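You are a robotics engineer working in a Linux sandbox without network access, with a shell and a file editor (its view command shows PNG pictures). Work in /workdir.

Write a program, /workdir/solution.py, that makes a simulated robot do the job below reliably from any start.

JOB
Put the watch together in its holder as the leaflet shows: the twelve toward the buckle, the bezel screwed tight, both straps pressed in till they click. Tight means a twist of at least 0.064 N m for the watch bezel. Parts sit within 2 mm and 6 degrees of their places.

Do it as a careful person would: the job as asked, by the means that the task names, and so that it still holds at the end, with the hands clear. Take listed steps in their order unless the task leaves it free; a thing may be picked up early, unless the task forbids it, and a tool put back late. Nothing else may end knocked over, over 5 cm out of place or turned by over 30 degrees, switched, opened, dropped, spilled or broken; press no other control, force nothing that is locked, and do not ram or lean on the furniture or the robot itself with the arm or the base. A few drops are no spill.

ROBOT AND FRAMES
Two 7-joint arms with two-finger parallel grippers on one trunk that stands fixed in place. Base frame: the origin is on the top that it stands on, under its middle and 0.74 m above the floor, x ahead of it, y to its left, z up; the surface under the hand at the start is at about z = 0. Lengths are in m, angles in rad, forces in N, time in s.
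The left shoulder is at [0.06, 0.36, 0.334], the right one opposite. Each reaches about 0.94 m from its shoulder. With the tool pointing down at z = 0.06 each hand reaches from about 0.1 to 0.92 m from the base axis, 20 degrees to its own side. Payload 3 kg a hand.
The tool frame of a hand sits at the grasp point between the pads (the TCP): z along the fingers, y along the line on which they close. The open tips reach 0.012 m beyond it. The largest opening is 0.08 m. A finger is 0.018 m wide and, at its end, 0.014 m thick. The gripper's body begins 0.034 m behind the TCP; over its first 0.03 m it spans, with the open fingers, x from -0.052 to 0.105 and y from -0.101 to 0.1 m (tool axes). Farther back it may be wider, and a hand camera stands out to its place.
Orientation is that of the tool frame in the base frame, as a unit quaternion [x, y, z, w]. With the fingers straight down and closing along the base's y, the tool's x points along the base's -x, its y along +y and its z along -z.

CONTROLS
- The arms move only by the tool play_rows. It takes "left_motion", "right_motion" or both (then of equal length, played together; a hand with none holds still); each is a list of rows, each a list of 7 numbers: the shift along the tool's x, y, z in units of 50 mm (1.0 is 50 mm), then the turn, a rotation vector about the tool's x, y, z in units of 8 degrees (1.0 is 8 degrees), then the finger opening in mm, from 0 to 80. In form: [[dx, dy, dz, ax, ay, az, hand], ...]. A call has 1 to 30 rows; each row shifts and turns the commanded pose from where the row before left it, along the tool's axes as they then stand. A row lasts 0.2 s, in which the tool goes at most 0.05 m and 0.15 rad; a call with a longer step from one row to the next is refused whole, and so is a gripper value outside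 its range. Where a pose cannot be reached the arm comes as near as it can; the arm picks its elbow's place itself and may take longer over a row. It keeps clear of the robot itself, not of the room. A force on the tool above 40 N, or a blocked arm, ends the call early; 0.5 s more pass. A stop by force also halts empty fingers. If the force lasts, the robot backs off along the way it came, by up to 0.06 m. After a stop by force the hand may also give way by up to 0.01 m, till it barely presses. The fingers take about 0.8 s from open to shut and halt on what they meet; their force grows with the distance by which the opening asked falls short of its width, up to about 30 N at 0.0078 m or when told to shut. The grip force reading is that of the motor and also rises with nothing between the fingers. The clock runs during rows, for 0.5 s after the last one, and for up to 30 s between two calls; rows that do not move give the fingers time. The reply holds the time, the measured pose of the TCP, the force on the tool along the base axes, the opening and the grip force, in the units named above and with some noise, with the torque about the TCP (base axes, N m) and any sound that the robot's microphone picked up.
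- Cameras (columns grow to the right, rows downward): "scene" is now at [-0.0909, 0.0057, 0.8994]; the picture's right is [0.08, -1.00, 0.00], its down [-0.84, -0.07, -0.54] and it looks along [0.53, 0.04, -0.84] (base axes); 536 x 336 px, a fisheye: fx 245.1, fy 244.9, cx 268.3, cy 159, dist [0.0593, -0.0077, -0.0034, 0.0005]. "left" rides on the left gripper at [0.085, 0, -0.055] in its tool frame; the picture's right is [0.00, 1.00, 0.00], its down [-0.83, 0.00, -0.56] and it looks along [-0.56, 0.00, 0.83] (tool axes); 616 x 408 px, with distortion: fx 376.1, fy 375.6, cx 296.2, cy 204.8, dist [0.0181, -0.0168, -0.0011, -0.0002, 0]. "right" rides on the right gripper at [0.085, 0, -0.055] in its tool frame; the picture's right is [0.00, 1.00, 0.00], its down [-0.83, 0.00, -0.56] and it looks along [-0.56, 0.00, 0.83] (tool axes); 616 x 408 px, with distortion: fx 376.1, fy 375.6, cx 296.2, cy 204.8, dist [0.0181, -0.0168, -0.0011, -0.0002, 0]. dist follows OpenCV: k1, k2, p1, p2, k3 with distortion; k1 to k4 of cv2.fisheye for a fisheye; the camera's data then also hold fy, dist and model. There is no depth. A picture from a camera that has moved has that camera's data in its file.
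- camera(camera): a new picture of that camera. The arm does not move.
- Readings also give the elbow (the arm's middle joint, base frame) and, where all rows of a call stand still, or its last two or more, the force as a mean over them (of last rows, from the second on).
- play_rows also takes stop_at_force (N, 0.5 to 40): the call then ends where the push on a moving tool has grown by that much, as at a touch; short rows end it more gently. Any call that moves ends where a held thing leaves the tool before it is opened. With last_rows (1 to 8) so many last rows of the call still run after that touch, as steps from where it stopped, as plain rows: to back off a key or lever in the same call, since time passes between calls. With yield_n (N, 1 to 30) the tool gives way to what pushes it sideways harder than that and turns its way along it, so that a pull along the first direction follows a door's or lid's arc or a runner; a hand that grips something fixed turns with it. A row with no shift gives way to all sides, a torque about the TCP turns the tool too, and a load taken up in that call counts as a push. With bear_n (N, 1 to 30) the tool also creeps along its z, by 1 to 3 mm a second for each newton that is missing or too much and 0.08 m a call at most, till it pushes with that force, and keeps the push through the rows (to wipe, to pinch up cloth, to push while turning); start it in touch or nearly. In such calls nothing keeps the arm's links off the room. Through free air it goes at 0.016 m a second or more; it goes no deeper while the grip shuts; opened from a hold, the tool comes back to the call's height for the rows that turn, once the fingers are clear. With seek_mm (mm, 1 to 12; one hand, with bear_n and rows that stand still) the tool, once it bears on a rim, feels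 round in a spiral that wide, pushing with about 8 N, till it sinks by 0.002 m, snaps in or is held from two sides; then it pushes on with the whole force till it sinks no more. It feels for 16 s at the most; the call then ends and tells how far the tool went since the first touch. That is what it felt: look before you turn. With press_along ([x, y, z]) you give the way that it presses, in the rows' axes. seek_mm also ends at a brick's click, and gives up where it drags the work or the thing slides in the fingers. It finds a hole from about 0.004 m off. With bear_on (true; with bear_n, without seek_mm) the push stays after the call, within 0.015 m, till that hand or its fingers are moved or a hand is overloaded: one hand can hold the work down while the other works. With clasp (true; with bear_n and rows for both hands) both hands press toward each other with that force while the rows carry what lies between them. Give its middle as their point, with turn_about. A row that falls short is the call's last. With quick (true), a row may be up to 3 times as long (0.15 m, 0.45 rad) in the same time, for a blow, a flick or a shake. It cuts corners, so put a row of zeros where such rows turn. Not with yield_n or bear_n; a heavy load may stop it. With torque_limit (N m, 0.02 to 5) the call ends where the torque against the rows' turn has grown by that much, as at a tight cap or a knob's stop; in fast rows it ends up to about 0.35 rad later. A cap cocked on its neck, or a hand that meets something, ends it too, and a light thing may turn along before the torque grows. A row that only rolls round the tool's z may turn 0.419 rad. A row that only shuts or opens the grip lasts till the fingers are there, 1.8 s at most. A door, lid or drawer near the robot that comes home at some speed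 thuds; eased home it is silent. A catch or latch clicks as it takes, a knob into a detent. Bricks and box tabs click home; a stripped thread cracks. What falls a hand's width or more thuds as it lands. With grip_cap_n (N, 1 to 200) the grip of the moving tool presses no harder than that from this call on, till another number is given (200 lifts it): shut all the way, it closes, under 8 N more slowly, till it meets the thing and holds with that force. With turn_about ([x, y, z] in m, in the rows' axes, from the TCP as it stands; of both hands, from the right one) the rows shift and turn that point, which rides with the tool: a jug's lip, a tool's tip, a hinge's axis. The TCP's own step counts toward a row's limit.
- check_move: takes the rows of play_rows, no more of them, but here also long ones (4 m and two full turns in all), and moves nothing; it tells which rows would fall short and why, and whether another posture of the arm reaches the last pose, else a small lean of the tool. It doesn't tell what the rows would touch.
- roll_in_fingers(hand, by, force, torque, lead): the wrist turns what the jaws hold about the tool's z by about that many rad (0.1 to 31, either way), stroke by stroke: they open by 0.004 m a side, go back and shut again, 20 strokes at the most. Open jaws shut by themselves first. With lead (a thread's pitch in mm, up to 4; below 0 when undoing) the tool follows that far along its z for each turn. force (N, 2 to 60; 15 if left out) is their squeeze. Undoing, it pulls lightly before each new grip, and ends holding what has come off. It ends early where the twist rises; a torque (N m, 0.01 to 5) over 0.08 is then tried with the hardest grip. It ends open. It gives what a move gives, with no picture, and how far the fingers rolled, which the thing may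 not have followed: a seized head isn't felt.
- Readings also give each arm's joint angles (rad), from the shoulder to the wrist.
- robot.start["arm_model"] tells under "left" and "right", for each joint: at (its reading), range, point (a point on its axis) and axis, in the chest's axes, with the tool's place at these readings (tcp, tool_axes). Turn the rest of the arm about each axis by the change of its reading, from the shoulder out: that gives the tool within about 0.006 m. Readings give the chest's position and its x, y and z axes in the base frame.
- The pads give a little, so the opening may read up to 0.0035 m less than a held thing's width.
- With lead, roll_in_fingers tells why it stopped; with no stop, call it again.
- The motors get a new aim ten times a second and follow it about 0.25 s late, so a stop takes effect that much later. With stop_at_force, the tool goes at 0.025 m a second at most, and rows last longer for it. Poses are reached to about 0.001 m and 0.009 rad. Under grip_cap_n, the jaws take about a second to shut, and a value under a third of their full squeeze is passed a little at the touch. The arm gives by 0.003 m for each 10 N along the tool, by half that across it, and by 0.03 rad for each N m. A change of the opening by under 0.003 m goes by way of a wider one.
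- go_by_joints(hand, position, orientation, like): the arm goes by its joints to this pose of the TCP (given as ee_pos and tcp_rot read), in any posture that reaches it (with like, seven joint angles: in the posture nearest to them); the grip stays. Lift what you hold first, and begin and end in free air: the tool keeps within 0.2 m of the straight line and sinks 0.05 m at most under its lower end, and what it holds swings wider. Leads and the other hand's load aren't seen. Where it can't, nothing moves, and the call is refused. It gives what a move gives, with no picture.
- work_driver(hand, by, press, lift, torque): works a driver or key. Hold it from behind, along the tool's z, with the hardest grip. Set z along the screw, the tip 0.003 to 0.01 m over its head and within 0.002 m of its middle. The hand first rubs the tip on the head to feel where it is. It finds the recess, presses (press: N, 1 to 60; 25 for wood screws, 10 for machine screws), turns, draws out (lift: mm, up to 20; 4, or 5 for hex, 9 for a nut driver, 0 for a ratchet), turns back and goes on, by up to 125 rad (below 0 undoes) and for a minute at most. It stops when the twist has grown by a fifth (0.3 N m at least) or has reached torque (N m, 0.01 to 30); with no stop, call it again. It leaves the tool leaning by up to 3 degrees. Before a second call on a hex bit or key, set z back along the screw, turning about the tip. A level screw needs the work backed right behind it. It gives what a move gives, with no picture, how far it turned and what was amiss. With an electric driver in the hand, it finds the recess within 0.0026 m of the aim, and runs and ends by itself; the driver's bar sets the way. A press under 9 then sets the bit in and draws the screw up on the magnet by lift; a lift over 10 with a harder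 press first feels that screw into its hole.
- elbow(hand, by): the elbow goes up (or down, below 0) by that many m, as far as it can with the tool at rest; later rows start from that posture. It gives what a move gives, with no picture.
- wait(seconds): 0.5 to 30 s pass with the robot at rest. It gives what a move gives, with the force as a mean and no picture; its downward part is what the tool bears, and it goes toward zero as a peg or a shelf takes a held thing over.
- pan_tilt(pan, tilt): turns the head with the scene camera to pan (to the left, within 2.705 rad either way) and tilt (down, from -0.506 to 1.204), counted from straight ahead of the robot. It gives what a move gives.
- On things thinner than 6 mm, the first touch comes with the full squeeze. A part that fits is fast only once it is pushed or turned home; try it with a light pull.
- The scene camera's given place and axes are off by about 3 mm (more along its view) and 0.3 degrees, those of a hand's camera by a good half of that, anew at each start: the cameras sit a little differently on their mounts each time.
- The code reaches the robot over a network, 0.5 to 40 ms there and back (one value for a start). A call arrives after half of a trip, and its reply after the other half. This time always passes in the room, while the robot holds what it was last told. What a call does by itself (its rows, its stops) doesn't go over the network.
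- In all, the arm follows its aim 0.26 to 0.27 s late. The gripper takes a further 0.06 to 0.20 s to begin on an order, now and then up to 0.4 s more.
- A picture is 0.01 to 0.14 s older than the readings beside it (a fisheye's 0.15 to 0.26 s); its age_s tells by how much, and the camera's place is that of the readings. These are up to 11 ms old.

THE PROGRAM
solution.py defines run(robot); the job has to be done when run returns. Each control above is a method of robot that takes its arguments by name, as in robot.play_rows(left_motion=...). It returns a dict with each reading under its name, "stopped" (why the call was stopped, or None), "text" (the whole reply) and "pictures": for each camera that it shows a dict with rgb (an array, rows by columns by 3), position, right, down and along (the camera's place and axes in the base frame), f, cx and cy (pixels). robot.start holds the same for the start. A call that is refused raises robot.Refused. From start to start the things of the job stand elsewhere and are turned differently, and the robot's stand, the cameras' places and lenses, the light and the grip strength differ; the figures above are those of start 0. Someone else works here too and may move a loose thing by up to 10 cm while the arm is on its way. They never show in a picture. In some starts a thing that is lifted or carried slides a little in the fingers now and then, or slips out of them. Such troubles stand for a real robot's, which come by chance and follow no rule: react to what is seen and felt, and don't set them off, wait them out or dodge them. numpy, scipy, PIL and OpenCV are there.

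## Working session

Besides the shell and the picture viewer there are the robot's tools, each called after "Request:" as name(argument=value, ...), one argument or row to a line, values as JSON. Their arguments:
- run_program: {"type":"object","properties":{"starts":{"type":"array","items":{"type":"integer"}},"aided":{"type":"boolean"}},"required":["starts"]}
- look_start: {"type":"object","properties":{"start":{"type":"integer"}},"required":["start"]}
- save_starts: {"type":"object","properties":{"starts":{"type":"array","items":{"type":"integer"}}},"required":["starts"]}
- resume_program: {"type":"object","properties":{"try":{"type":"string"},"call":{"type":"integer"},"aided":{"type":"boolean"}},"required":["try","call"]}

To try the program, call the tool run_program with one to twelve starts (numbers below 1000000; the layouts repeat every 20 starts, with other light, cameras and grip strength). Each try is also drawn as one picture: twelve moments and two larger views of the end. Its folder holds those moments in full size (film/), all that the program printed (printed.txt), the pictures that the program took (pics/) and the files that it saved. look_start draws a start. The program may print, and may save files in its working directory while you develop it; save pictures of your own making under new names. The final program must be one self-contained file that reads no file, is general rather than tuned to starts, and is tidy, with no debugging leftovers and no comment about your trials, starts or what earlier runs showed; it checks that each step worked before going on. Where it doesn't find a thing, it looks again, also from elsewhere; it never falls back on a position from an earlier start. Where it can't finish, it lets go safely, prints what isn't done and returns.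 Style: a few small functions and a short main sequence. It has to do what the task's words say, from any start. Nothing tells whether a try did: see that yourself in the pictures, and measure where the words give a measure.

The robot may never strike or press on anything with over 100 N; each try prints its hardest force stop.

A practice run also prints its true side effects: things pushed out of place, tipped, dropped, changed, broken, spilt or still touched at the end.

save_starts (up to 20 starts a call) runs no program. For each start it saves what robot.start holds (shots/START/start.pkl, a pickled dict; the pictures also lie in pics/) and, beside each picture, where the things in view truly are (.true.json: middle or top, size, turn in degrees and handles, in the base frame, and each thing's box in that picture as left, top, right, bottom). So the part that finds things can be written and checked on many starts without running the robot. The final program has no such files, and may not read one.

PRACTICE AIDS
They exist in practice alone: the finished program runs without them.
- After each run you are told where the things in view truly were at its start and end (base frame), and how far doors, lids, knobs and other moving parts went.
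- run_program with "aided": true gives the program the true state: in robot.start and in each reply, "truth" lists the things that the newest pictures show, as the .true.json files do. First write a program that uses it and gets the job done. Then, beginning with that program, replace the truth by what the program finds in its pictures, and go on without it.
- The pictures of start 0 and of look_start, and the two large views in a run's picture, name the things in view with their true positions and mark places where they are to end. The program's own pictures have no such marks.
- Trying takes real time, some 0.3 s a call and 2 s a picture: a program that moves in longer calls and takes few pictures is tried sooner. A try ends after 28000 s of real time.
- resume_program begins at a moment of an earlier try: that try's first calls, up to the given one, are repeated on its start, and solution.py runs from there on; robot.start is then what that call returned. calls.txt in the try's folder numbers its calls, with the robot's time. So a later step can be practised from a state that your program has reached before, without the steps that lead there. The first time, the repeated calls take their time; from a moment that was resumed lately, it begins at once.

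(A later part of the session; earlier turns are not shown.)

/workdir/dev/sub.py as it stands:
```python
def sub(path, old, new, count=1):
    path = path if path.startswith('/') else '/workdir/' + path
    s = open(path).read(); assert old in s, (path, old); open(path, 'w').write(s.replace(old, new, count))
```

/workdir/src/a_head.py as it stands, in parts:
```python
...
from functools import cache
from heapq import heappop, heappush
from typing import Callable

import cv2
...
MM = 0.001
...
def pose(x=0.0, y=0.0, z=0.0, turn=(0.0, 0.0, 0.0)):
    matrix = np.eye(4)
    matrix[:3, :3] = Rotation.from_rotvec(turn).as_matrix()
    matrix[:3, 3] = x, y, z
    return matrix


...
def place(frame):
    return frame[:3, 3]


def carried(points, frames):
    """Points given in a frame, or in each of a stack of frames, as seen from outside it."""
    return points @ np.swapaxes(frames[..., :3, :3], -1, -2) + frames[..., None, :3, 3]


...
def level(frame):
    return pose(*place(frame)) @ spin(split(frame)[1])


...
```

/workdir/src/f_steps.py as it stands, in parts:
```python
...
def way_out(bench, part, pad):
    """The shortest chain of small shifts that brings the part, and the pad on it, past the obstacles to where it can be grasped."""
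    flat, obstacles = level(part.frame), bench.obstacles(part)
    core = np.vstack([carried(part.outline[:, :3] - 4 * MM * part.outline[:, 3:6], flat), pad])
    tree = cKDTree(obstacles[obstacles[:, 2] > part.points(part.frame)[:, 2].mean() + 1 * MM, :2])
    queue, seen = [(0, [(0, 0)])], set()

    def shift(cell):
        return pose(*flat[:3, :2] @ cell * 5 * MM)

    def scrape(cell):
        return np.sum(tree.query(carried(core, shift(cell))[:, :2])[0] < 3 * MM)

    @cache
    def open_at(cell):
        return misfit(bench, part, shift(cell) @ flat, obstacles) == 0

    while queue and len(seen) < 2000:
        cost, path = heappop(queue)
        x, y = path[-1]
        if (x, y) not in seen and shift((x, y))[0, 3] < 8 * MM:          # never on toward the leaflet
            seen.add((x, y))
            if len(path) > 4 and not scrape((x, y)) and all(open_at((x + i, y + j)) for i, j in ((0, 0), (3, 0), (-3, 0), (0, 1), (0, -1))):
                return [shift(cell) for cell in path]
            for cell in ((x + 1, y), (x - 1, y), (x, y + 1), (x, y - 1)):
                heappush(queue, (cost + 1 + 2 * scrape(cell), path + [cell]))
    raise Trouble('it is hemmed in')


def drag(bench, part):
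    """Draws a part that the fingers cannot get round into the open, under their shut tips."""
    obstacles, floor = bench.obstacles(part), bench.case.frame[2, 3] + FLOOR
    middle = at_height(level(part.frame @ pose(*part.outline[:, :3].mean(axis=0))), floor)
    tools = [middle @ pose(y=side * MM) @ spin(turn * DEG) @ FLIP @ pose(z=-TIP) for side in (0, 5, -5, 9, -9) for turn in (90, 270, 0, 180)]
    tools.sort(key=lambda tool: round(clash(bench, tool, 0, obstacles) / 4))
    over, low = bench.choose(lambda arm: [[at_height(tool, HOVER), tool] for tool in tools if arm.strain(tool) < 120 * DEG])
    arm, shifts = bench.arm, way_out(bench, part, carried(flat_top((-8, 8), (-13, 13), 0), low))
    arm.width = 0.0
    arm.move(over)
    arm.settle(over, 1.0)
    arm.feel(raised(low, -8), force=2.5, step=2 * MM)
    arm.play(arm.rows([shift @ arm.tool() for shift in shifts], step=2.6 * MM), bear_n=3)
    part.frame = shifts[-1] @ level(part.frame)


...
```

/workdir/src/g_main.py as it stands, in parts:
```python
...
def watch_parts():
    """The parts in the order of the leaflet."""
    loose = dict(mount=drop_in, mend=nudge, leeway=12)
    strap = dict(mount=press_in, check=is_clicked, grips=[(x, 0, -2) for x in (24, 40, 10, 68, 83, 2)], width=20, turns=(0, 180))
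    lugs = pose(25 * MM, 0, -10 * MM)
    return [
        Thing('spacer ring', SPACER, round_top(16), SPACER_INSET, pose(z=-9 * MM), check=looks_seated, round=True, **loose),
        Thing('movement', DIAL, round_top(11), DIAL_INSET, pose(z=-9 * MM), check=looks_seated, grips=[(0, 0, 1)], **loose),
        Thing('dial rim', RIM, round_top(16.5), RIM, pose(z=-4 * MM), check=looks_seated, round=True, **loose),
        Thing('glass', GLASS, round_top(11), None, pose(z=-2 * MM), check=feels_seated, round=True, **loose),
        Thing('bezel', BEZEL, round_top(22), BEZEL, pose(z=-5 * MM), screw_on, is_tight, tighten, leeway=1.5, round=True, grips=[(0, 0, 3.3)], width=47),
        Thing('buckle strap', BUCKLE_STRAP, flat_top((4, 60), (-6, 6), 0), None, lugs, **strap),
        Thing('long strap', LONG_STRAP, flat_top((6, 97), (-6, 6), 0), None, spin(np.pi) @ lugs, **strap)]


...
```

```bash
cd /workdir; cat dev/harness.py; echo ------; cat dev/exp_resume.py dev/exp_go.py; echo -----; cat dev/exp_drop.py; echo ----; cat dev/pv.py; ls runs/042_start17; cut -c1-200 runs/042_start17/printed.txt | head -60; nproc
```

```text
# ======== development harness
import pickle as _pickle, time as _time, sys as _sys
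np.set_printoptions(suppress=True, linewidth=220, precision=1, sign=' ')
_LOG = open('log.txt', 'w'); _SHOTS = []; _ST = dict(n=0, truth={}, truth_now={}, t=0, pics=0)
def _log(*a): print(f"[{_ST['n']:3d} {_ST['t']:4.0f}s]", *a, file=_LOG, flush=True)
def _desc(f):
    t, y = split(f if f[2, 2] > 0 else f @ FLIP); return np.r_[place(f) * 1000, t[:2] / DEG, y / DEG]
class _Spy:
    def __init__(s, r): s._r = r; s.start = r.start; s.Refused = r.Refused
    def __getattr__(s, k):
        def call(**kw):
            _ST['n'] += 1
            out = getattr(s._r, k)(**kw)
            _ST['t'] = out.get('t', _ST['t'])
            if out.get('stopped') or out.get('heard') or _ST.get('torque'):
                _ST['torque'] = 'torque grew' in (out.get('stopped') or '')
                side = 'left' if 'left_motion' in kw or kw.get('hand') == 'left' else 'right'
                _log('   ', k, (out.get('stopped') or '').replace('the force on the tool changed by as much as was asked', 'TOUCH').split(';')[0][:90], 'HEARD', out.get('heard'), np.array(out[side + '_ee_pos']) * 1000, out[side + '_force'], out[side + '_ft_torque'], out[side + '_opening'], np.array(out[side + '_joint angles']))
            for t in out.get('truth') or []:
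                if 'size' in t and 'leaflet' not in t['name']:
                    v = np.r_[np.array(t['centre']) * 1000, t['yaw'], t['tilt']]
                    _ST['truth_now'][t['name']] = v
                    if t['name'] not in _ST['truth'] or np.abs(v - _ST['truth'][t['name']]).max() > 1.1:
                        if t['name'] in _ST['truth']: _log('        truth', t['name'], v)
                        _ST['truth'][t['name']] = v
            return out
        return call
def _name(E): return next((k for k, v in globals().items() if v is E and k.isupper()), '?')
_fit = fit
def fit(edges, views, guess, spread, pivot=None, **kw):
    f, q = _fit(edges, views, guess, spread, pivot, **kw)
    if 'count' not in kw:
        d = inverse(guess) @ f
        hand = pivot is not None and edges is not OPEN_PADS
        _log('  fit', _name(edges), 'IN HAND' if hand else _desc(f), f'q={q:.2f}', 'moved', (place(f) - place(guess)) * 1000,
             (guess[:3, :3] @ Rotation.from_matrix(d[:3, :3]).as_rotvec()) / DEG, f'q0={score(edges, views, guess[None])[0]:.2f}')
        _SHOTS.append(dict(fit=_name(edges), views=[v.picture.get('_id') for v in views], guess=guess, frame=f, hand=hand, q=q, n=_ST['n']))
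    return f, q
_look = Arm.look
def _look2(self):
    v = _look(self); v.picture['_id'] = len(_SHOTS)
    p = dict(v.picture); p['rgb'] = cv2.imencode('.png', p['rgb'])[1]
    _SHOTS.append(dict(pic=p, load=self.load and self.load.name, held=self.load and self.load.held, truth=dict(_ST['truth_now']), tool=self.tool(), mount=self.mount, opening=self.read('opening'), side=self.side, n=_ST['n']))
    return v
Arm.look = _look2
def _wrap(owner, name):
    f = owner[name] if isinstance(owner, dict) else getattr(owner, name)
    def g(*a, **k):
        n0 = _ST['n']
        if name not in ('settle', 'feel', 'grip'): _log('>', name, *[x.name for x in a if isinstance(x, Thing)])
        r = f(*a, **k)
        if name in ('settle', 'feel'): _log('   ', name, a[0].side, _ST['n'] - n0, 'calls, err', place(inverse(a[1]) @ a[0].tool()) * 1000, 'at', _desc(a[0].tool()), r or '')
        elif name == 'grip': _log('    grip', a[1], a[0].read('opening'), a[0].read('finger_force'), a[0].read('force'), a[0].read('ft_torque'), a[0].side, np.array(a[0].read('joint angles')))
        elif isinstance(r, (bool, np.bool_)): _log('<', name, r)
        elif name == 'way_out': _log('<', name, *[place(x)[:2] * 1000 for x in r[::2]])
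        elif name == 'search': _log('<', name, *[_desc(x) for x in r[:2]])
        return r
    if isinstance(owner, dict): owner[name] = g
    else: setattr(owner, name, g)
for _n in ('settle', 'feel', 'grip', 'come'): _wrap(Arm, _n)
for _n in ('survey', 'search'): _wrap(Bench, _n)
for _n in ('pick_up', 'drop_in', 'nudge', 'looks_seated', 'feels_seated', 'screw_on', 'tighten', 'press_in', 'is_clicked', 'lay_down', 'drag', 'lay_flat', 'way_out'): _wrap(globals(), _n)
_run = run
def run(robot):
    t0 = _time.time()
    try: _run(_Spy(robot))
    finally:
        _pickle.dump(_SHOTS, open('shots.pkl', 'wb'))
        print('last seen', *[f'{k}: {v}' for k, v in _ST['truth_now'].items()], sep='\n   ', file=_LOG, flush=True)
        print('calls', _ST['n'], 'robot s', round(_ST['t']), 'real s', round(_time.time() - t0))
------

# ======== experiment: go on from a resumed moment
_HOMES = [(-165, 5, -18), (-100, 65, -18), (100, 65, -18), (0, 75, -18), (168, 5, -18), (68, 129, -20), (-57.5, 129, -20)]
def _resume(robot, first):
    r = robot.play_rows(left_motion=[[0] * 6 + [80]] * 3, right_motion=[[0] * 6 + [80]] * 3)
    robot.start = dict(r, pictures={s: robot.camera(camera=s)['pictures'][s] for s in ('left', 'right')})
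    parts = watch_parts(); bench = Bench(robot, parts)
    for arm in (bench.arm, bench.idle): arm.rise(0.15)
    if bench.idle.tool()[2, 3] < 0.3: bench.idle.park()
    bench.parts = parts[first:]; bench.prepare(); bench.parts = parts
    for i, part in enumerate(parts):
        part.home = pose(*np.array(_HOMES[i]) * MM) @ spin(np.pi * (i == 6))
        if i < first: part.frame = bench.seat(part)
    return bench, parts
def _run(robot):
    bench, parts = _resume(robot, _FIRST)
    for part in parts[_FIRST:_LAST]: assemble(bench, part)
    bench.arm.park()
-----

# ======== experiment: how do dropped parts come to rest
def _run(robot):
    parts = watch_parts(); bench = Bench(robot, parts)
    rnd = np.random.default_rng(int(abs(robot.start['right_ee_pos'][0]) * 1e4 + robot.start['pictures']['scene']['rgb'].sum() % 1000))
    bench.prepare()
    for part in parts:
        try:
            part.squeeze = max(part.squeeze, 12)
            if not bench.confirm(part, part.frame): print(part.name, 'not at home'); continue
            over, grasp = bench.choose(lambda arm: grasp_routes(arm, part, bench.case.frame @ part.seat))[:2]
            arm = bench.arm; arm.width = part.width + 14
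            arm.move(over, raised(grasp, 16)); arm.feel(grasp); arm.settle(grasp, (1.5, 1, 1)); arm.grip(0, grip_cap_n=part.squeeze)
            part.held = inverse(arm.tool()) @ part.frame
            rows = arm.rows([at_height(arm.tool(), 0.066), at_height(bench.case.frame @ part.seat @ inverse(part.held), 0.066)], 0.008)
            k = int(rnd.integers(2, len(rows)))
            rows = rows[:k + 2]
            for r in rows[k:]: r[6] = part.width + 10
            arm.width = part.width + 10
            try: arm.play(rows, rest=5)
            except Trouble as t: print('  ', t); arm.grip(part.width + 10, rest=4)
            spot = level(arm.tool() @ part.held); spot[2, 3] = 0.012
            arm.rise()
            views = bench.close_up(part, spot); truth = arm.reply.get('truth')
            views += bench.survey(STATIONS[0]); truth = truth + arm.reply.get('truth')
            key = dict(zip([p.name for p in parts], ['spacer', 'watch movement', 'dial rim', 'glass', 'bezel', 'buckle', 'long']))[part.name]
            t = next((t for t in truth if key in t['name'] and 'size' in t), None)
            print(part.name, 'let go at', (place(spot) - place(bench.case.frame))[:2] * 1000, '->', t and (np.array(t['centre']) * 1000 - np.r_[place(bench.case.frame)[:2] * 1000, 0], t['yaw'], t['tilt']))
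            _SHOTS.append(dict(drop=part.name, spot=spot, case=bench.case.frame, truth=t, all=truth, views=[v.picture['_id'] for v in views], n=_ST['n']))
        except Trouble as t:
            print(part.name, 'trouble', t); bench.arm.grip(60); bench.arm.rise()
----
from ld import *
# usage: pv.py cols run:n,n,n run:n ...
t=[]
for a in sys.argv[2:]:
    run,ns=a.split(':'); S,view=shots(run); P=[i for i,s in enumerate(S) if 'pic' in s]
    for n in map(int,ns.split(',')):
        i=min(P,key=lambda i:abs(S[i]['n']-n)); im=S[i]['pic']['rgb'].copy(); cv2.putText(im,f"{run} {S[i]['n']}",(5,15),0,0.5,(255,255,0),1); t.append(im)
show(t,int(sys.argv[1]))
calls.txt
film
film.png
log.txt
pics
printed.txt
shots.pkl
solution.py
buckle strap: it slipped out of the fingers
buckle strap: something is in the way of the fingers
calls 312 robot s 756 real s 782
2
```

View /workdir/start0/pics/000_scene.png

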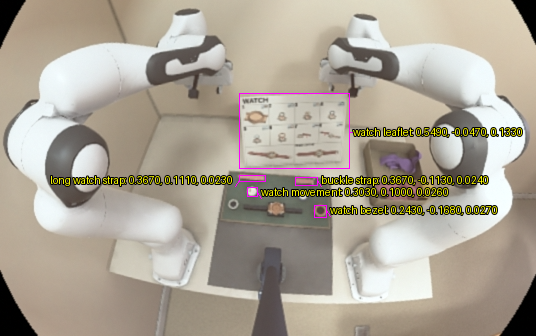

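```bash
cd /workdir; cut -c1-230 runs/042_start17/log.txt | grep -v "fit OPEN\|fit CASE\|> is_clicked\|< is_clicked" | sed -n 1,170p
```

```text
[ 10  329s] > come
[ 11  333s] > survey
[ 16  339s] > search case
[ 16  339s] < search [237.8  50.2  41.3  -0.5   1.   89.6] [236.8  50.3  40.1  -0.8   1.4  90. ]
[ 21  349s] > search buckle strap
[ 21  349s] < search [386.7 -13.9  14.1   5.3   8.  -68.6] [ 368.1  107.3   21.5    3.5    2.2   92.1]
[ 21  349s] > search long strap
[ 21  349s] < search [ 366.9  107.2   21.6    2.6    1.    89.4] [ 367.3  106.5   23.4    3.3    0.4   89.1]
[ 26  361s]   fit BUCKLE_STRAP [386.7 -15.6  12.2   0.7  15.7 -67.3] q=0.85 moved [ 0.  -1.7 -1.9] [-4.3  7.5  1.9] q0=0.33
[ 26  361s] > drag buckle strap
[ 27  361s] > way_out buckle strap
[ 27  361s] < way_out [ 0.  0.] [-3.9  9.2] [-7.7 18.5] [-5. 25.] [-8.9 34.2] [-12.7  43.4] [-16.6  52.7] [-20.5  61.9] [-24.3  71.1] [-28.2  80.4] [-32.   89.6] [-35.9  98.8]
[ 29  367s]     settle right 1 calls, err [-0.4 -0.2  0.6] at [397.1 -62.8  75.4   0.2   0.4  22.6] 
[ 30  372s]     play_rows stopped in row 27 (right hand): TOUCH HEARD None [396.8 -63.   26.3] [-0.2, 0.5, -0.6] [0.0, 0.03, 0.01] 0.0002 [ 0.9  0.4 -0.2  2.5  0.3  0.2  0.1]
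[ 30  372s]         truth buckle strap [405. -57.  10. -69.  13.]
[ 30  372s]     feel right 1 calls, err [ -0.1  -0.3 -14. ] at [396.8 -63.   26.3  -0.3  -0.2  22.7] True
[ 31  379s]         truth buckle strap [398. -30.  14. -68.   4.]
[ 32  383s]         truth buckle strap [397. -27.  11. -68.   0.]
[ 39  391s]   fit BUCKLE_STRAP [234.5  24.2  26.4  -3.3   2.9 -89.6] q=0.22 moved [-3.2 -0.3 -4.9] [-3.2  2.9  1.2] q0=0.03
[ 44  395s]   fit BUCKLE_STRAP [351.1  83.6  16.2  -0.4  -3.4 -66.9] q=0.04 moved [ 0.3  0.4  4. ] [-0.4 -3.4  0.4] q0=-0.10
[ 44  395s]   fit BUCKLE_STRAP [347.4  79.2   5.3  -5.4   9.4 -63. ] q=0.11 moved [-3.4 -4.  -6.9] [-5.   9.6  4.3] q0=-0.10
[ 44  395s] > search buckle strap
[ 44  395s] < search [ 363.7  101.1   25.3    2.5    0.6   93.9] [369.5 109.5  18.   -7.6  -3.7  84.4]
[ 49  404s]   fit BUCKLE_STRAP [367.7 108.   19.2   7.1  -2.6  92.1] q=0.46 moved [ 3.9  6.9 -6.2] [ 4.7 -3.  -1.8] q0=0.12
[ 49  404s]   fit BUCKLE_STRAP [ 367.5  108.4   17.8    6.6    5.9   92.4] q=0.47 moved [ 3.7  7.4 -7.5] [ 4.   5.4 -1.4] q0=0.12
[ 54  407s]   fit BUCKLE_STRAP [367.1 105.8  28.7 -17.6  -1.2  90.5] q=0.43 moved [-2.4 -3.8 10.7] [-10.2   3.8   5.5] q0=0.15
[ 54  407s]   fit BUCKLE_STRAP [367.5 105.3  31.7 -17.9 -12.1  92.4] q=0.45 moved [-2.  -4.2 13.7] [-11.4  -6.7   8. ] q0=0.15
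[ 54  407s] > survey
[ 60  415s] > search buckle strap
[ 60  415s] < search [379.4  16.    9.2  -0.6   1.9 -67.6] [367.9 107.   22.   -1.9   5.2  93.1]
[ 65  426s]   fit BUCKLE_STRAP [380.1  15.    9.2   0.5   1.  -67.4] q=0.91 moved [ 0.6 -1.   0. ] [ 1.1 -0.9  0.2] q0=0.74
[ 65  426s] > drag buckle strap
[ 66  426s] > way_out buckle strap
[ 66  426s] < way_out [ 0.  0.] [-3.8  9.2] [-7.7 18.5] [-11.5  27.7] [-15.4  36.9] [-19.2  46.2] [-23.   55.4] [-26.9  64.6] [-30.7  73.9]
[ 69  432s]     settle right 2 calls, err [ 0.2 -0.5 -0.2] at [393.7 -31.2  76.2   0.4   0.1  22.8] 
[ 70  437s]     play_rows stopped in row 27 (right hand): TOUCH HEARD None [393.2 -31.6  26.5] [0.8, 0.6, -0.4] [-0.01, -0.01, 0.0] 0.0002 [ 1.   0.4 -0.1  2.5  0.2  0.2  0.2]
[ 70  437s]     feel right 1 calls, err [  0.8  -0.6 -14.3] at [393.2 -31.6  26.5   0.1  -0.1  22.5] True
[ 71  444s]         truth buckle strap [392.  -7.  18. -66.   9.]
[ 72  446s]         truth buckle strap [392.  -6.  12. -67.   0.]
[ 79  452s]   fit BUCKLE_STRAP [234.1  24.8  26.3  -2.5   2.7 -88.6] q=0.22 moved [-3.6  0.3 -4.4] [-2.4  2.7  2.1] q0=0.03
[ 84  456s]   fit BUCKLE_STRAP [350.1  90.7  11.9   0.   -5.1 -66. ] q=0.07 moved [ 2.7 -2.8  2.7] [-0.  -5.1  1.4] q0=-0.02
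[ 84  456s]   fit BUCKLE_STRAP [349.2  88.7  13.8  -3.   17.  -64.7] q=0.11 moved [ 1.7 -4.8  4.6] [-2.6 17.1  2.7] q0=-0.02
[ 84  456s] > search buckle strap
[ 84  456s] < search [373.8  35.7   8.7  -0.4   0.3 -67. ] [367.9 107.2  20.1   4.1  -2.1  94.8]
[ 89  467s]   fit BUCKLE_STRAP [373.7  35.4   9.3   0.7   0.7 -66.4] q=0.92 moved [-0.1 -0.4  0.6] [ 1.1  0.5  0.7] q0=0.91
[ 89  467s] > drag buckle strap
[ 90  467s] > way_out buckle strap
[ 90  467s] < way_out [ 0.  0.] [-4.   9.2] [-8.  18.3] [-12.   27.5] [-16.   36.6] [-20.   45.8] [-24.1  55. ]
[ 92  472s]     settle right 1 calls, err [ 0.2 -0.3 -0.4] at [388.1 -10.5  76.4   0.   -0.1  23.8] 
[ 93  477s]     play_rows stopped in row 26 (right hand): TOUCH HEARD None [389.6  -9.9  26.7] [-0.1, 0.6, 1.0] [-0.01, -0.04, 0.01] 0.0002 [ 1.   0.5 -0.1  2.4  0.2  0.3  0.2]
[ 93  477s]     feel right 1 calls, err [ -1.4  -0.4 -15. ] at [389.6  -9.9  26.7   0.   -0.1  23.8] True
[ 94  483s]         truth buckle strap [379.  19.  12. -67.   0.]
[101  490s]   fit BUCKLE_STRAP [234.8  24.6  25.9  -3.1   2.4 -89.7] q=0.24 moved [-3.  -0.2 -5.2] [-3.1  2.4  1. ] q0=0.02
[106  494s]   fit BUCKLE_STRAP [351.3  87.7   7.7  -1.4  -4.2 -69.3] q=0.29 moved [ 6.2 -0.7 -1.6] [-1.3 -4.2 -2.9] q0=0.05
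[106  494s]   fit BUCKLE_STRAP [361.1  61.2   8.8   0.1  -0.3 -66.7] q=0.97 moved [ 16.  -27.2  -0.5] [ 0.1 -0.3 -0.3] q0=0.05
[106  494s] > drag buckle strap
[107  494s] > way_out buckle strap
[107  494s] < way_out [ 0.  0.] [-4.   9.2] [-7.9 18.4] [-11.9  27.6]
[109  499s]     settle right 1 calls, err [ 0.4 -0.4 -0.5] at [379.7  17.1  76.5  -0.2  -0.2  23.4] 
[110  505s]     play_rows stopped in row 27 (right hand): TOUCH HEARD None [ 378.3   17.1   26.7] [0.2, -0.5, 0.5] [0.01, 0.02, 0.0] 0.0002 [ 1.   0.5 -0.1  2.4  0.2  0.3  0.3]
[110  505s]     feel right 1 calls, err [  1.6   0.1 -14.6] at [378.3  17.1  26.7  -0.2  -0.2  23.4] True
[111  508s]         truth buckle strap [376.  29.  12. -67.   0.]
[118  515s]   fit BUCKLE_STRAP [234.8  24.8  25.3  -3.5   1.6 -90. ] q=0.25 moved [-2.9 -0.1 -5.4] [-3.4  1.6  0.7] q0=0.02
[123  518s]   fit BUCKLE_STRAP [348.3  90.4   7.5  -0.5  -5.  -63.9] q=0.33 moved [ 1.1 -3.  -1.4] [-0.6 -5.   2.8] q0=0.17
[123  518s]   fit BUCKLE_STRAP [358.9  70.8   8.9   0.6  -0.  -66.9] q=0.97 moved [ 11.6 -22.6   0.1] [ 0.6 -0.  -0.2] q0=0.17
[123  518s] > drag buckle strap
[124  518s] > way_out buckle strap
[124  518s] < way_out [ 0.  0.] [-9.2 -3.9] [-18.4  -7.8]
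[125  522s]     settle right 0 calls, err [ 0.7 -0.1 -0.6] at [376.9  26.8  76.6  -0.    0.1  23.1] 
[126  528s]     play_rows stopped in row 28 (right hand): TOUCH HEARD None [ 377.3   26.9   26.7] [-0.1, 0.9, 1.1] [0.0, -0.02, -0.02] 0.0002 [ 1.1  0.5 -0.1  2.4  0.2  0.3  0.3]
[126  528s]     feel right 1 calls, err [  0.3  -0.1 -15. ] at [377.3  26.9  26.7  -0.    0.1  23.2] True
[127  531s]         truth buckle strap [366.  24.  12. -67.   0.]
[134  537s]   fit BUCKLE_STRAP [234.6  24.7  26.   -3.8   2.2 -89.3] q=0.24 moved [-3.1 -0.1 -5.2] [-3.7  2.2  1.4] q0=0.03
[139  541s]   fit BUCKLE_STRAP [348.4  65.8   9.    0.4  -0.4 -67.2] q=0.96 moved [ 7.9  2.9  0.1] [ 0.4 -0.4 -0.2] q0=0.13
[139  541s] > drag buckle strap
[140  541s] > way_out buckle strap
[140  541s] < way_out [ 0.  0.] [-3.9  9.2] [-13.1   5.3]
[142  545s]     settle right 1 calls, err [ 0.4  0.3  0.1] at [ 366.3   22.2   75.9    0.1    0.2   23. ] 
[143  551s]     play_rows stopped in row 26 (right hand): TOUCH HEARD None [ 366.5   22.6   26.6] [0.2, -0.3, 1.3] [-0.03, 0.0, 0.01] 0.0002 [ 1.1  0.5 -0.1  2.4  0.2  0.3  0.3]
[143  551s]     feel right 1 calls, err [  0.1   0.6 -14.4] at [366.5  22.6  26.6   0.2  -0.3  22.5] True
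[144  554s]         truth buckle strap [364.  27.  12. -67.   0.]
[151  560s]   fit BUCKLE_STRAP [234.6  24.4  25.8  -3.6   1.4 -89.5] q=0.24 moved [-3.1 -0.2 -5.4] [-3.6  1.4  1.3] q0=0.02
[156  564s]   fit BUCKLE_STRAP [346.5  68.2   8.9   0.5  -0.5 -67.2] q=0.97 moved [11.2 -2.9 -0. ] [ 0.5 -0.5 -0. ] q0=0.02
[156  564s] > drag buckle strap
[157  564s] > way_out buckle strap
[157  564s] < way_out [ 0.  0.] [-3.9  9.2] [-1.2 15.8]
[159  568s]     settle right 1 calls, err [ 0.   0.7 -0.2] at [ 364.6   25.1   76.2    0.3    0.3   23.1] 
[160  574s]     play_rows stopped in row 28 (right hand): TOUCH HEARD None [ 364.    25.    26.7] [-0.5, -1.0, 0.1] [-0.01, -0.03, 0.0] 0.0002 [ 1.1  0.5 -0.1  2.4  0.2  0.3  0.4]
[160  574s]     feel right 1 calls, err [  0.6   0.8 -14.5] at [364.   25.   26.7  -0.2   0.1  22.6] True
[161  577s]         truth buckle strap [363.  31.  12. -67.   0.]
[168  584s]   fit BUCKLE_STRAP [234.6  25.1  25.7  -2.9   1.8 -89.4] q=0.23 moved [-3.1  0.2 -5.2] [-2.9  1.9  1.2] q0=0.02
[173  587s]   fit BUCKLE_STRAP [346.3  72.7   9.1   0.2  -0.6 -67.7] q=0.97 moved [  1.  -11.3   0.2] [ 0.2 -0.6 -0.5] q0=0.05
[173  587s] > drag buckle strap
[174  587s] > way_out buckle strap
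[174  587s] < way_out [ 0.  0.] [-3.8  9.3] [-1.1 15.8]
[176  591s]     settle right 1 calls, err [-0.6  0.4  1. ] at [ 364.7   29.4   75.     0.     0.6   22.6] 
[177  597s]     play_rows stopped in row 26 (right hand): TOUCH HEARD None [ 363.8   30.    26.7] [-0.7, 0.1, 0.5] [-0.02, -0.02, 0.01] 0.0002 [ 1.1  0.5 -0.1  2.4  0.2  0.3  0.4]
[177  597s]     feel right 1 calls, err [ -0.    1.3 -14.9] at [363.8  30.   26.7   0.1  -0.3  22.1] True
[178  600s]         truth buckle strap [364.  34.  12. -67.   0.]
[185  606s]   fit BUCKLE_STRAP [234.5  24.9  25.8  -3.1   1.  -89.5] q=0.24 moved [-3.1 -0.  -5.2] [-3.1  1.1  1.2] q0=0.03
[190  610s]   fit BUCKLE_STRAP [346.9  76.3   9.1   0.3  -0.1 -67.7] q=0.97 moved [  1.6 -12.2  -0. ] [ 0.3 -0.1  0.1] q0=0.07
[190  610s] > drag buckle strap
[191  610s] > way_out buckle strap
[191  610s] < way_out [ 0.  0.] [-3.8  9.3] [-1.1 15.8]
[192  613s]     settle right 0 calls, err [ 0.9 -0.1  0.7] at [364.1  32.   75.3   0.2  -0.1  22.3] 
[193  619s]     play_rows stopped in row 26 (right hand): TOUCH HEARD None [ 364.4   32.6   26.3] [-0.4, 0.4, -0.6] [-0.02, 0.01, -0.01] 0.0002 [ 1.1  0.5 -0.1  2.4  0.2  0.3  0.4]
[193  619s]     feel right 1 calls, err [  0.4   0.3 -14.3] at [ 364.4   32.6   26.3    0.2    0.    22.3] True
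[194  622s]         truth buckle strap [364.  37.  12. -68.   0.]
[201  628s]   fit BUCKLE_STRAP [234.3  24.6  26.   -2.9   0.7 -89. ] q=0.23 moved [-3.5 -0.3 -4.9] [-2.9  0.7  1.7] q0=0.02
[206  632s]   fit BUCKLE_STRAP [340.3  91.5   9.3  -0.5   0.7 -65.2] q=0.43 moved [-5.5 -0.6  0.3] [-0.5  0.7  2.5] q0=0.03
[206  632s]   fit BUCKLE_STRAP [346.9  79.5   8.9   0.1  -0.3 -68.1] q=0.97 moved [  1.1 -12.6  -0.1] [ 0.1 -0.3 -0.4] q0=0.03
[206  632s] > pick_up buckle strap
[209  634s]   fit BUCKLE_STRAP [346.9  79.2   8.9   0.1  -0.3 -67.9] q=0.97 moved [ 0.  -0.3 -0. ] [-0.  -0.   0.2] q0=0.97
[210  639s]     play_rows stopped in row 20 (right hand): TOUCH HEARD None [ 349.6   78.9   21.3] [-0.4, 0.3, 0.8] [-0.01, 0.04, -0.05] 0.0341 [ 0.9  0.5  0.1  2.3 -0.1  0.3 -0.9]
[210  639s]     feel right 1 calls, err [-0.5 -2.3 -2.4] at [349.6  78.9  21.3  -0.2  -0.  112. ] True
[212  641s]     settle right 2 calls, err [-0.2  0.2  0.6] at [347.4  77.7  21.2  -0.1  -0.1 111.9] 
[213  642s]     grip 0 0.0214 10.5 [-0.1, -0.1, -0.1] [0.04, -0.01, -0.01] right [ 0.9  0.5  0.1  2.3 -0.1  0.3 -0.9]
[214  645s]     play_rows stopped in row 5 (right hand): the held thing left the tool HEARD None [ 347.7   77.5   31.1] [0.3, -0.5, 0.3] [-0.01, 0.01, 0.03] 0.0003 [ 0.9  0.5  0.1  2.3 -0.1  0.4 -0.9]
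[215  646s]     grip 32 0.0319 0.1 [-0.5, 0.6, -0.4] [0.04, -0.02, 0.02] right [ 0.9  0.5  0.1  2.3 -0.1  0.4 -0.9]
[222  651s]   fit BUCKLE_STRAP [234.4  25.   26.2  -3.6   1.8 -89.2] q=0.24 moved [-3.2  0.3 -5.2] [-3.6  1.8  1.6] q0=0.02
[227  655s]   fit BUCKLE_STRAP [346.8  79.6   9.   -0.   -0.1 -68.4] q=0.96 moved [-0.1  0.3 -9.9] [-0.2  0.1 -0.2] q0=0.03
[227  655s] > pick_up buckle strap
[230  656s]   fit BUCKLE_STRAP [346.5  79.7   9.   -0.   -0.1 -68.4] q=0.98 moved [-0.3  0.  -0. ] [ 0. -0. -0.] q0=0.97
[231  660s]     play_rows stopped in row 16 (right hand): TOUCH HEARD None [ 347.1   78.    34.5] [0.5, 1.0, -1.6] [0.02, 0.03, -0.05] 0.0337 [ 0.9  0.5  0.1  2.3 -0.1  0.4 -0.9]
[231  660s]     feel right 1 calls, err [ -0.4   0.4 -15.1] at [ 347.1   78.    34.5    0.     0.   111.3] True
[238  666s]   fit BUCKLE_STRAP [234.3  24.4  26.1  -3.3   1.9 -89.2] q=0.24 moved [-3.4 -0.1 -5. ] [-3.2  1.9  1.6] q0=0.03
[243  670s]   fit BUCKLE_STRAP [346.9  79.8   9.    0.3  -0.  -68.3] q=0.97 moved [ 0.   0.2 -0. ] [ 0.3  0.   0. ] q0=0.97
[243  670s] > drag buckle strap
[244  670s] > way_out buckle strap
[244  670s] < way_out [ 0.  0.] [-9.3 -3.7] [-12.1 -10.2]
[246  674s]     settle right 1 calls, err [-0.5  0.3 -0.2] at [ 364.7   36.2   76.2    0.2    0.2   21.5] 
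[247  680s]     play_rows stopped in row 28 (right hand): TOUCH HEARD None [ 365.    37.2   26.4] [-0.5, -0.4, 0.1] [0.01, 0.01, 0.0] 0.0 [ 1.1  0.5 -0.1  2.4  0.2  0.3  0.4]
[247  680s]     feel right 1 calls, err [ -1.1   1.1 -14.3] at [365.   37.2  26.4  -0.3  -0.1  21.4] True
[248  683s]         truth buckle strap [358.  33.  12. -68.   0.]
[255  689s]   fit BUCKLE_STRAP [234.7  24.8  25.4  -3.6   1.5 -89.2] q=0.22 moved [-3.2  0.  -5.4] [-3.6  1.5  1.5] q0=0.01
[260  693s]   fit BUCKLE_STRAP [341.   74.6   9.3   0.2   0.1 -68.3] q=0.96 moved [ 6.2  5.   0.3] [ 0.2  0.1  0. ] q0=-0.01
[260  693s] > pick_up buckle strap
[263  695s]   fit BUCKLE_STRAP [340.4  74.6   9.3   0.2   0.1 -68.3] q=0.94 moved [-0.7 -0.   0. ] [-0.  0. -0.] q0=0.86
[264  700s]     play_rows stopped in row 20 (right hand): TOUCH HEARD None [ 357.    37.    21.1] [0.1, -0.4, -0.1] [-0.01, 0.01, 0.01] 0.034 [ 0.8  0.5  0.1  2.4 -0.1  0.3 -0.9]
[264  700s]     feel right 1 calls, err [ 0.9 -0.9 -1.9] at [357.   37.   21.1  -0.    0.2 111.4] True
[265  701s]     settle right 1 calls, err [ 0.9 -0.1  0.3] at [356.2  36.7  21.3  -0.    0.2 111.4] 
[266  702s]     grip 0 0.0191 10.4 [-0.6, 0.9, -0.3] [0.02, 0.02, -0.01] right [ 0.8  0.5  0.1  2.4 -0.1  0.3 -0.9]
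[267  704s]         truth buckle strap [357.  33.  22. -68.   0.]
[267  704s]     feel right 1 calls, err [-0.4  0.5  0.4] at [355.6  36.8  31.1  -0.    0.2 111.4] 
[267  704s] > press_in buckle strap
[267  704s] > lay_down
[268  705s]         truth buckle strap [358.  33.  66. -68.   2.]
[269  708s]         truth buckle strap [237. -33.  66. -90.   2.]
[269  708s]     settle right 0 calls, err [ 0.2  0.3  0.4] at [237.  -28.3  75.6  -0.3   0.   89. ] 
[270  712s]         truth buckle strap [237. -33.  34. -90.   2.]
[270  712s]     feel right 1 calls, err [ 0.8  0.1 -0.8] at [237.2 -28.9  43.9   0.2  -0.   89. ] 
[271  713s]         truth buckle strap [237. -33.  33. -90.   0.]
[271  713s]     grip 32 0.0323 0.0 [0.0, -0.6, -1.2] [0.01, 0.0, -0.02] right [ 1.   0.2  0.1  2.8 -0.1  0.1 -0.4]
[278  718s]   fit BUCKLE_STRAP [237.6  22.7  31.1   0.7  -0.5 -90.3] q=0.61 moved [-0.1 -2.   0.1] [ 0.7 -0.5  0.5] q0=0.41
[283  722s]   fit BUCKLE_STRAP [237.6  11.7  31.    0.5  -0.5 -90.5] q=0.94 moved [-0.1 -0.3 -0.8] [ 0.2 -0.4  0.2] q0=0.82
[283  722s] > pick_up buckle strap
[286  723s]   fit BUCKLE_STRAP [237.7  11.5  31.    0.5  -0.5 -90.5] q=0.94 moved [ 0.1 -0.3 -0. ] [ 0.   0.  -0.1] q0=0.93
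[287  726s]     feel right 1 calls, err [-0.6  1.  -0.7] at [236.4 -11.6  41.4   0.    0.2  89.4] 
[289  728s]     settle right 2 calls, err [ 0.4  0.1  0.4] at [237.3 -12.6  40.3   0.    0.2  89.4] 
[290  730s]     grip 0 0.0206 10.2 [0.3, -0.8, -0.7] [-0.02, 0.02, 0.01] right [ 1.   0.3  0.1  2.7 -0.1  0.1 -0.4]
[291  732s]         truth buckle strap [236. -34.  44. -91.   0.]
[291  732s]     feel right 1 calls, err [-0.2  0.5 -0.8] at [236.8 -12.4  51.3   0.    0.2  89.4] 
[291  732s] > press_in buckle strap
[292  733s]     grip 0 0.0201 22.8 [-0.4, -0.8, -0.2] [0.04, -0.01, -0.01] right [ 1.   0.2  0.1  2.7 -0.1  0.2 -0.4]
[293  735s]         truth buckle strap [238. -21.  39. -91.   1.]
[301  742s]     settle right 8 calls, err [ 0.2 -0.2  0.1] at [237.7   0.3  46.1  -1.1   0.5  89.4] 
[302  744s]     play_rows stopped in row 7 (right hand): TOUCH HEARD snap [ 237.3    0.9   40.8] [-0.2, 0.1, 0.3] [0.03, -0.04, -0.01] 0.0201 [ 1.   0.3  0.1  2.7 -0.1  0.2 -0.4]
[302  744s]         truth buckle strap [237. -20.  34. -91.   0.]
[302  744s]     feel right 1 calls, err [-0.4  0.2 -3.1] at [237.3   0.9  40.8  -0.2   0.4  88.9] True
[303  745s]         truth dial rim [238.  50.  38. -90.   0.]
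```

```bash
cd /workdir/dev; cat sub.py; python - <<'EOF'
from sub import sub
sub('src/f_steps.py', '''    """The shortest chain of small shifts that brings the part, and the pad on it, past the obstacles to where it can be grasped."""
    flat, obstacles = level(part.frame), bench.obstacles(part)
    core = np.vstack([carried(part.outline[:, :3] - 4 * MM * part.outline[:, 3:6], flat), pad])
''', '''    """A short chain of small shifts for the pad on the part, which brings it past the obstacles to where it can be grasped.

    The part follows only about half as far as the pad goes, so where there is room the chain is gone twice."""
    flat, obstacles = level(part.frame), bench.obstacles(part)
    both = np.vstack([carried(part.outline[:, :3] - 4 * MM * part.outline[:, 3:6], flat), pad])
''')
sub('src/f_steps.py', '''    def scrape(cell):
        return np.sum(tree.query(carried(core, shift(cell))[:, :2])[0] < 3 * MM)
''', '''    def scrape(cell, points=both):
        return np.sum(tree.query(carried(points, shift(cell))[:, :2])[0] < 3 * MM)
''')
sub('src/f_steps.py', '''            if len(path) > 4 and not scrape((x, y)) and all(open_at((x + i, y + j)) for i, j in ((0, 0), (3, 0), (-3, 0), (0, 1), (0, -1))):
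                return [shift(cell) for cell in path]
''', '''            if len(path) > 3 and not scrape((x, y)) and all(open_at((x + i, y + j)) for i, j in ((0, 0), (2, 0), (-2, 0), (0, 1), (0, -1))):
                again = takewhile(lambda cell: not scrape(cell, pad), [(x + i, y + j) for i, j in path[1:]])
                return [shift(cell) for cell in [*path, *again][:20]]
''')
sub('src/f_steps.py', "part.frame = shifts[-1] @ level(part.frame)", "part.frame = pose(*place(shifts[-1]) / 2) @ level(part.frame)")
sub('src/a_head.py', "from heapq import heappop, heappush\n", "from heapq import heappop, heappush\nfrom itertools import takewhile\n")
sub('src/g_main.py', "(24, 40, 10, 68, 83, 2)", "(24, 40, 10, 68, 83)")
EOF
cd ..; ./build.sh
```

```text
def sub(path, old, new, count=1):
    path = path if path.startswith('/') else '/workdir/' + path
    s = open(path).read(); assert old in s, (path, old); open(path, 'w').write(s.replace(old, new, count))
1043 solution.py
```

Request:
run_program(
  starts=[40,53,54,63,45,48,71,57],
  aided=true,
)

```text
start 40: the program ran to its end; ended at 1033 s after 751 calls; force stops 3, the hardest at 40 N; side effects: none; picture: runs/043_start40/film.png
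truly, at the start (base frame, m): watch movement middle [0.303, 0.1, 0.026], turned -115.0 degrees; watch bezel middle [0.243, -0.168, 0.027], turned -90.0 degrees; buckle strap middle [0.367, -0.113, 0.024], turned -90.0 degrees; long watch strap middle [0.367, 0.111, 0.023], turned -90.0 degrees; watch leaflet middle [0.549, -0.047, 0.133], turned -81.0 degrees; cloth basket middle [0.423, -0.5, 0.04], turned -90.0 degrees; pink polishing cloth middle [0.341, -0.484, 0.04]; purple display cloth middle [0.487, -0.548, 0.034]; watch board middle [0.288, 0.0, 0.018], turned -90.0 degrees
truly, at the end (base frame, m): watch movement middle [0.235, 0.007, 0.034], turned -90.0 degrees; dial rim middle [0.235, 0.007, 0.038], turned -91.0 degrees; watch glass middle [0.235, 0.007, 0.04], turned -98.0 degrees; watch bezel middle [0.235, 0.008, 0.04], turned -90.0 degrees; buckle strap middle [0.235, -0.061, 0.033], turned -91.0 degrees; long watch strap middle [0.366, 0.115, 0.023], turned -91.0 degrees
buckle strap: it slipped out of the fingers
buckle strap: the fingers did not close on it
buckle strap: it slipped out of the fingers
Stopped: the buckle strap could not be fitted. Not done: buckle strap, long strap.
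calls 751 robot s 1033 real s 2104

start 53: the program ran to its end; ended at 475 s after 340 calls; force stops 0; side effects: none; picture: runs/043_start53/film.png
truly, at the start (base frame, m): watch movement middle [0.303, 0.1, 0.026], turned -115.0 degrees; watch bezel middle [0.243, -0.168, 0.027], turned -90.0 degrees; buckle strap middle [0.367, -0.113, 0.024], turned -90.0 degrees; long watch strap middle [0.367, 0.111, 0.023], turned -90.0 degrees; watch leaflet middle [0.523, 0.013, 0.133], turned -88.0 degrees; cloth basket middle [0.423, -0.5, 0.04], turned -90.0 degrees; pink polishing cloth middle [0.341, -0.484, 0.04]; purple display cloth middle [0.487, -0.548, 0.034]; watch board middle [0.288, 0.0, 0.018], turned -90.0 degrees; open watch case middle [0.236, 0.0, 0.035], turned -90.0 degrees
truly, at the end (base frame, m): watch movement middle [0.238, 0.0, 0.034], turned -90.0 degrees; dial rim middle [0.238, -0.001, 0.038], turned -90.0 degrees; watch glass middle [0.238, 0.0, 0.04], turned -82.0 degrees; watch bezel middle [0.238, -0.001, 0.04], turned -90.0 degrees; buckle strap middle [0.238, -0.071, 0.034], turned -90.0 degrees; long watch strap middle [0.239, 0.077, 0.033], turned -90.0 degrees
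The watch is together.
calls 340 robot s 475 real s 926

start 54: the program ran to its end; ended at 478 s after 370 calls; force stops 0; side effects: none; picture: runs/043_start54/film.png
truly, at the start (base frame, m): watch movement middle [0.303, 0.3, 0.026], turned -115.0 degrees; watch bezel middle [0.243, 0.032, 0.027], turned -90.0 degrees; buckle strap middle [0.367, 0.087, 0.024], turned -90.0 degrees; long watch strap middle [0.367, 0.311, 0.023], turned -90.0 degrees; watch leaflet middle [0.53, 0.145, 0.133], turned -86.0 degrees; watch board middle [0.288, 0.2, 0.018], turned -90.0 degrees; open watch case middle [0.236, 0.2, 0.035], turned -90.0 degrees; pink polishing cloth middle [0.341, -0.284, 0.04]; cloth basket middle [0.423, -0.3, 0.04], turned -90.0 degrees
truly, at the end (base frame, m): watch movement middle [0.238, 0.2, 0.034], turned -91.0 degrees; watch bezel middle [0.238, 0.201, 0.04], turned -91.0 degrees; buckle strap middle [0.238, 0.131, 0.034], turned -90.0 degrees; long watch strap middle [0.238, 0.279, 0.033], turned -90.0 degrees
long strap: it slipped out of the fingers
The watch is together.
calls 370 robot s 478 real s 904

start 63: the program ran to its end; ended at 469 s after 337 calls; force stops 0; side effects: none; picture: runs/043_start63/film.png
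truly, at the start (base frame, m): watch movement middle [0.253, 0.2, 0.026], turned -115.0 degrees; watch bezel middle [0.193, -0.068, 0.027], turned -90.0 degrees; buckle strap middle [0.317, -0.013, 0.024], turned -90.0 degrees; long watch strap middle [0.317, 0.211, 0.023], turned -90.0 degrees; watch leaflet middle [0.473, 0.01, 0.133], turned -87.0 degrees; watch board middle [0.238, 0.1, 0.018], turned -90.0 degrees; open watch case middle [0.186, 0.1, 0.035], turned -90.0 degrees
truly, at the end (base frame, m): watch bezel middle [0.188, 0.1, 0.04], turned -91.0 degrees; buckle strap middle [0.187, 0.03, 0.034], turned -91.0 degrees; long watch strap middle [0.189, 0.178, 0.033], turned -90.0 degrees
The watch is together.
calls 337 robot s 469 real s 868

start 45: the program ran to its end; ended at 473 s after 346 calls; force stops 0; side effects: none; picture: runs/043_start45/film.png
truly, at the start (base frame, m): watch movement middle [0.203, 0.15, 0.026], turned -115.0 degrees; watch bezel middle [0.143, -0.118, 0.027], turned -90.0 degrees; buckle strap middle [0.267, -0.063, 0.024], turned -90.0 degrees; long watch strap middle [0.267, 0.161, 0.023], turned -90.0 degrees; watch leaflet middle [0.451, 0.04, 0.133], turned -99.0 degrees; watch board middle [0.188, 0.05, 0.018], turned -90.0 degrees; open watch case middle [0.136, 0.05, 0.035], turned -90.0 degrees
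truly, at the end (base frame, m): watch movement middle [0.138, 0.05, 0.034], turned -87.0 degrees; dial rim middle [0.138, 0.05, 0.038], turned -88.0 degrees; watch glass middle [0.138, 0.049, 0.04], turned -87.0 degrees; watch bezel middle [0.138, 0.05, 0.04], turned -88.0 degrees; buckle strap middle [0.139, -0.02, 0.034], turned -90.0 degrees; long watch strap middle [0.137, 0.128, 0.033], turned -90.0 degrees
The watch is together.
calls 346 robot s 473 real s 900

start 48: the program ran to its end; ended at 415 s after 301 calls; force stops 0; side effects: none; picture: runs/043_start48/film.png
truly, at the start (base frame, m): watch movement middle [0.303, 0.2, 0.026], turned -115.0 degrees; watch bezel middle [0.243, -0.068, 0.027], turned -90.0 degrees; buckle strap middle [0.367, -0.013, 0.024], turned -90.0 degrees; long watch strap middle [0.367, 0.211, 0.023], turned -90.0 degrees; watch leaflet middle [0.552, 0.184, 0.133], turned -89.0 degrees; watch board middle [0.288, 0.1, 0.018], turned -90.0 degrees; open watch case middle [0.236, 0.1, 0.035], turned -90.0 degrees
truly, at the end (base frame, m): watch bezel middle [0.238, 0.101, 0.04], turned -90.0 degrees; buckle strap middle [0.238, 0.031, 0.034], turned -90.0 degrees; long watch strap middle [0.238, 0.179, 0.033], turned -90.0 degrees
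The watch is together.
calls 301 robot s 415 real s 835

start 71: the program ran to its end; ended at 459 s after 343 calls; force stops 0; side effects: none; picture: runs/043_start71/film.png
truly, at the start (base frame, m): watch movement middle [0.303, 0.2, 0.026], turned -115.0 degrees; watch bezel middle [0.243, -0.068, 0.027], turned -90.0 degrees; buckle strap middle [0.367, -0.013, 0.024], turned -90.0 degrees; long watch strap middle [0.367, 0.211, 0.023], turned -90.0 degrees; watch leaflet middle [0.569, 0.206, 0.133], turned -94.0 degrees
truly, at the end (base frame, m): watch bezel middle [0.238, 0.1, 0.04], turned -91.0 degrees; buckle strap middle [0.237, 0.03, 0.034], turned -91.0 degrees; long watch strap middle [0.239, 0.178, 0.033], turned -90.0 degrees
The watch is together.
calls 343 robot s 459 real s 892

start 57: the program ran to its end; ended at 459 s after 329 calls; force stops 0; side effects: none; picture: runs/043_start57/film.png
truly, at the start (base frame, m): watch movement middle [0.303, 0.15, 0.026], turned -115.0 degrees; watch bezel middle [0.243, -0.118, 0.027], turned -90.0 degrees; buckle strap middle [0.367, -0.063, 0.024], turned -90.0 degrees; long watch strap middle [0.367, 0.161, 0.023], turned -90.0 degrees; watch leaflet middle [0.544, -0.025, 0.133], turned -89.0 degrees
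truly, at the end (base frame, m): watch movement middle [0.238, 0.05, 0.034], turned -90.0 degrees; dial rim middle [0.238, 0.05, 0.038], turned -91.0 degrees; watch glass middle [0.238, 0.05, 0.04], turned -93.0 degrees; watch bezel middle [0.238, 0.049, 0.04], turned -91.0 degrees; buckle strap middle [0.237, -0.021, 0.034], turned -91.0 degrees; long watch strap middle [0.239, 0.127, 0.033], turned -90.0 degrees
The watch is together.
calls 329 robot s 459 real s 844
```

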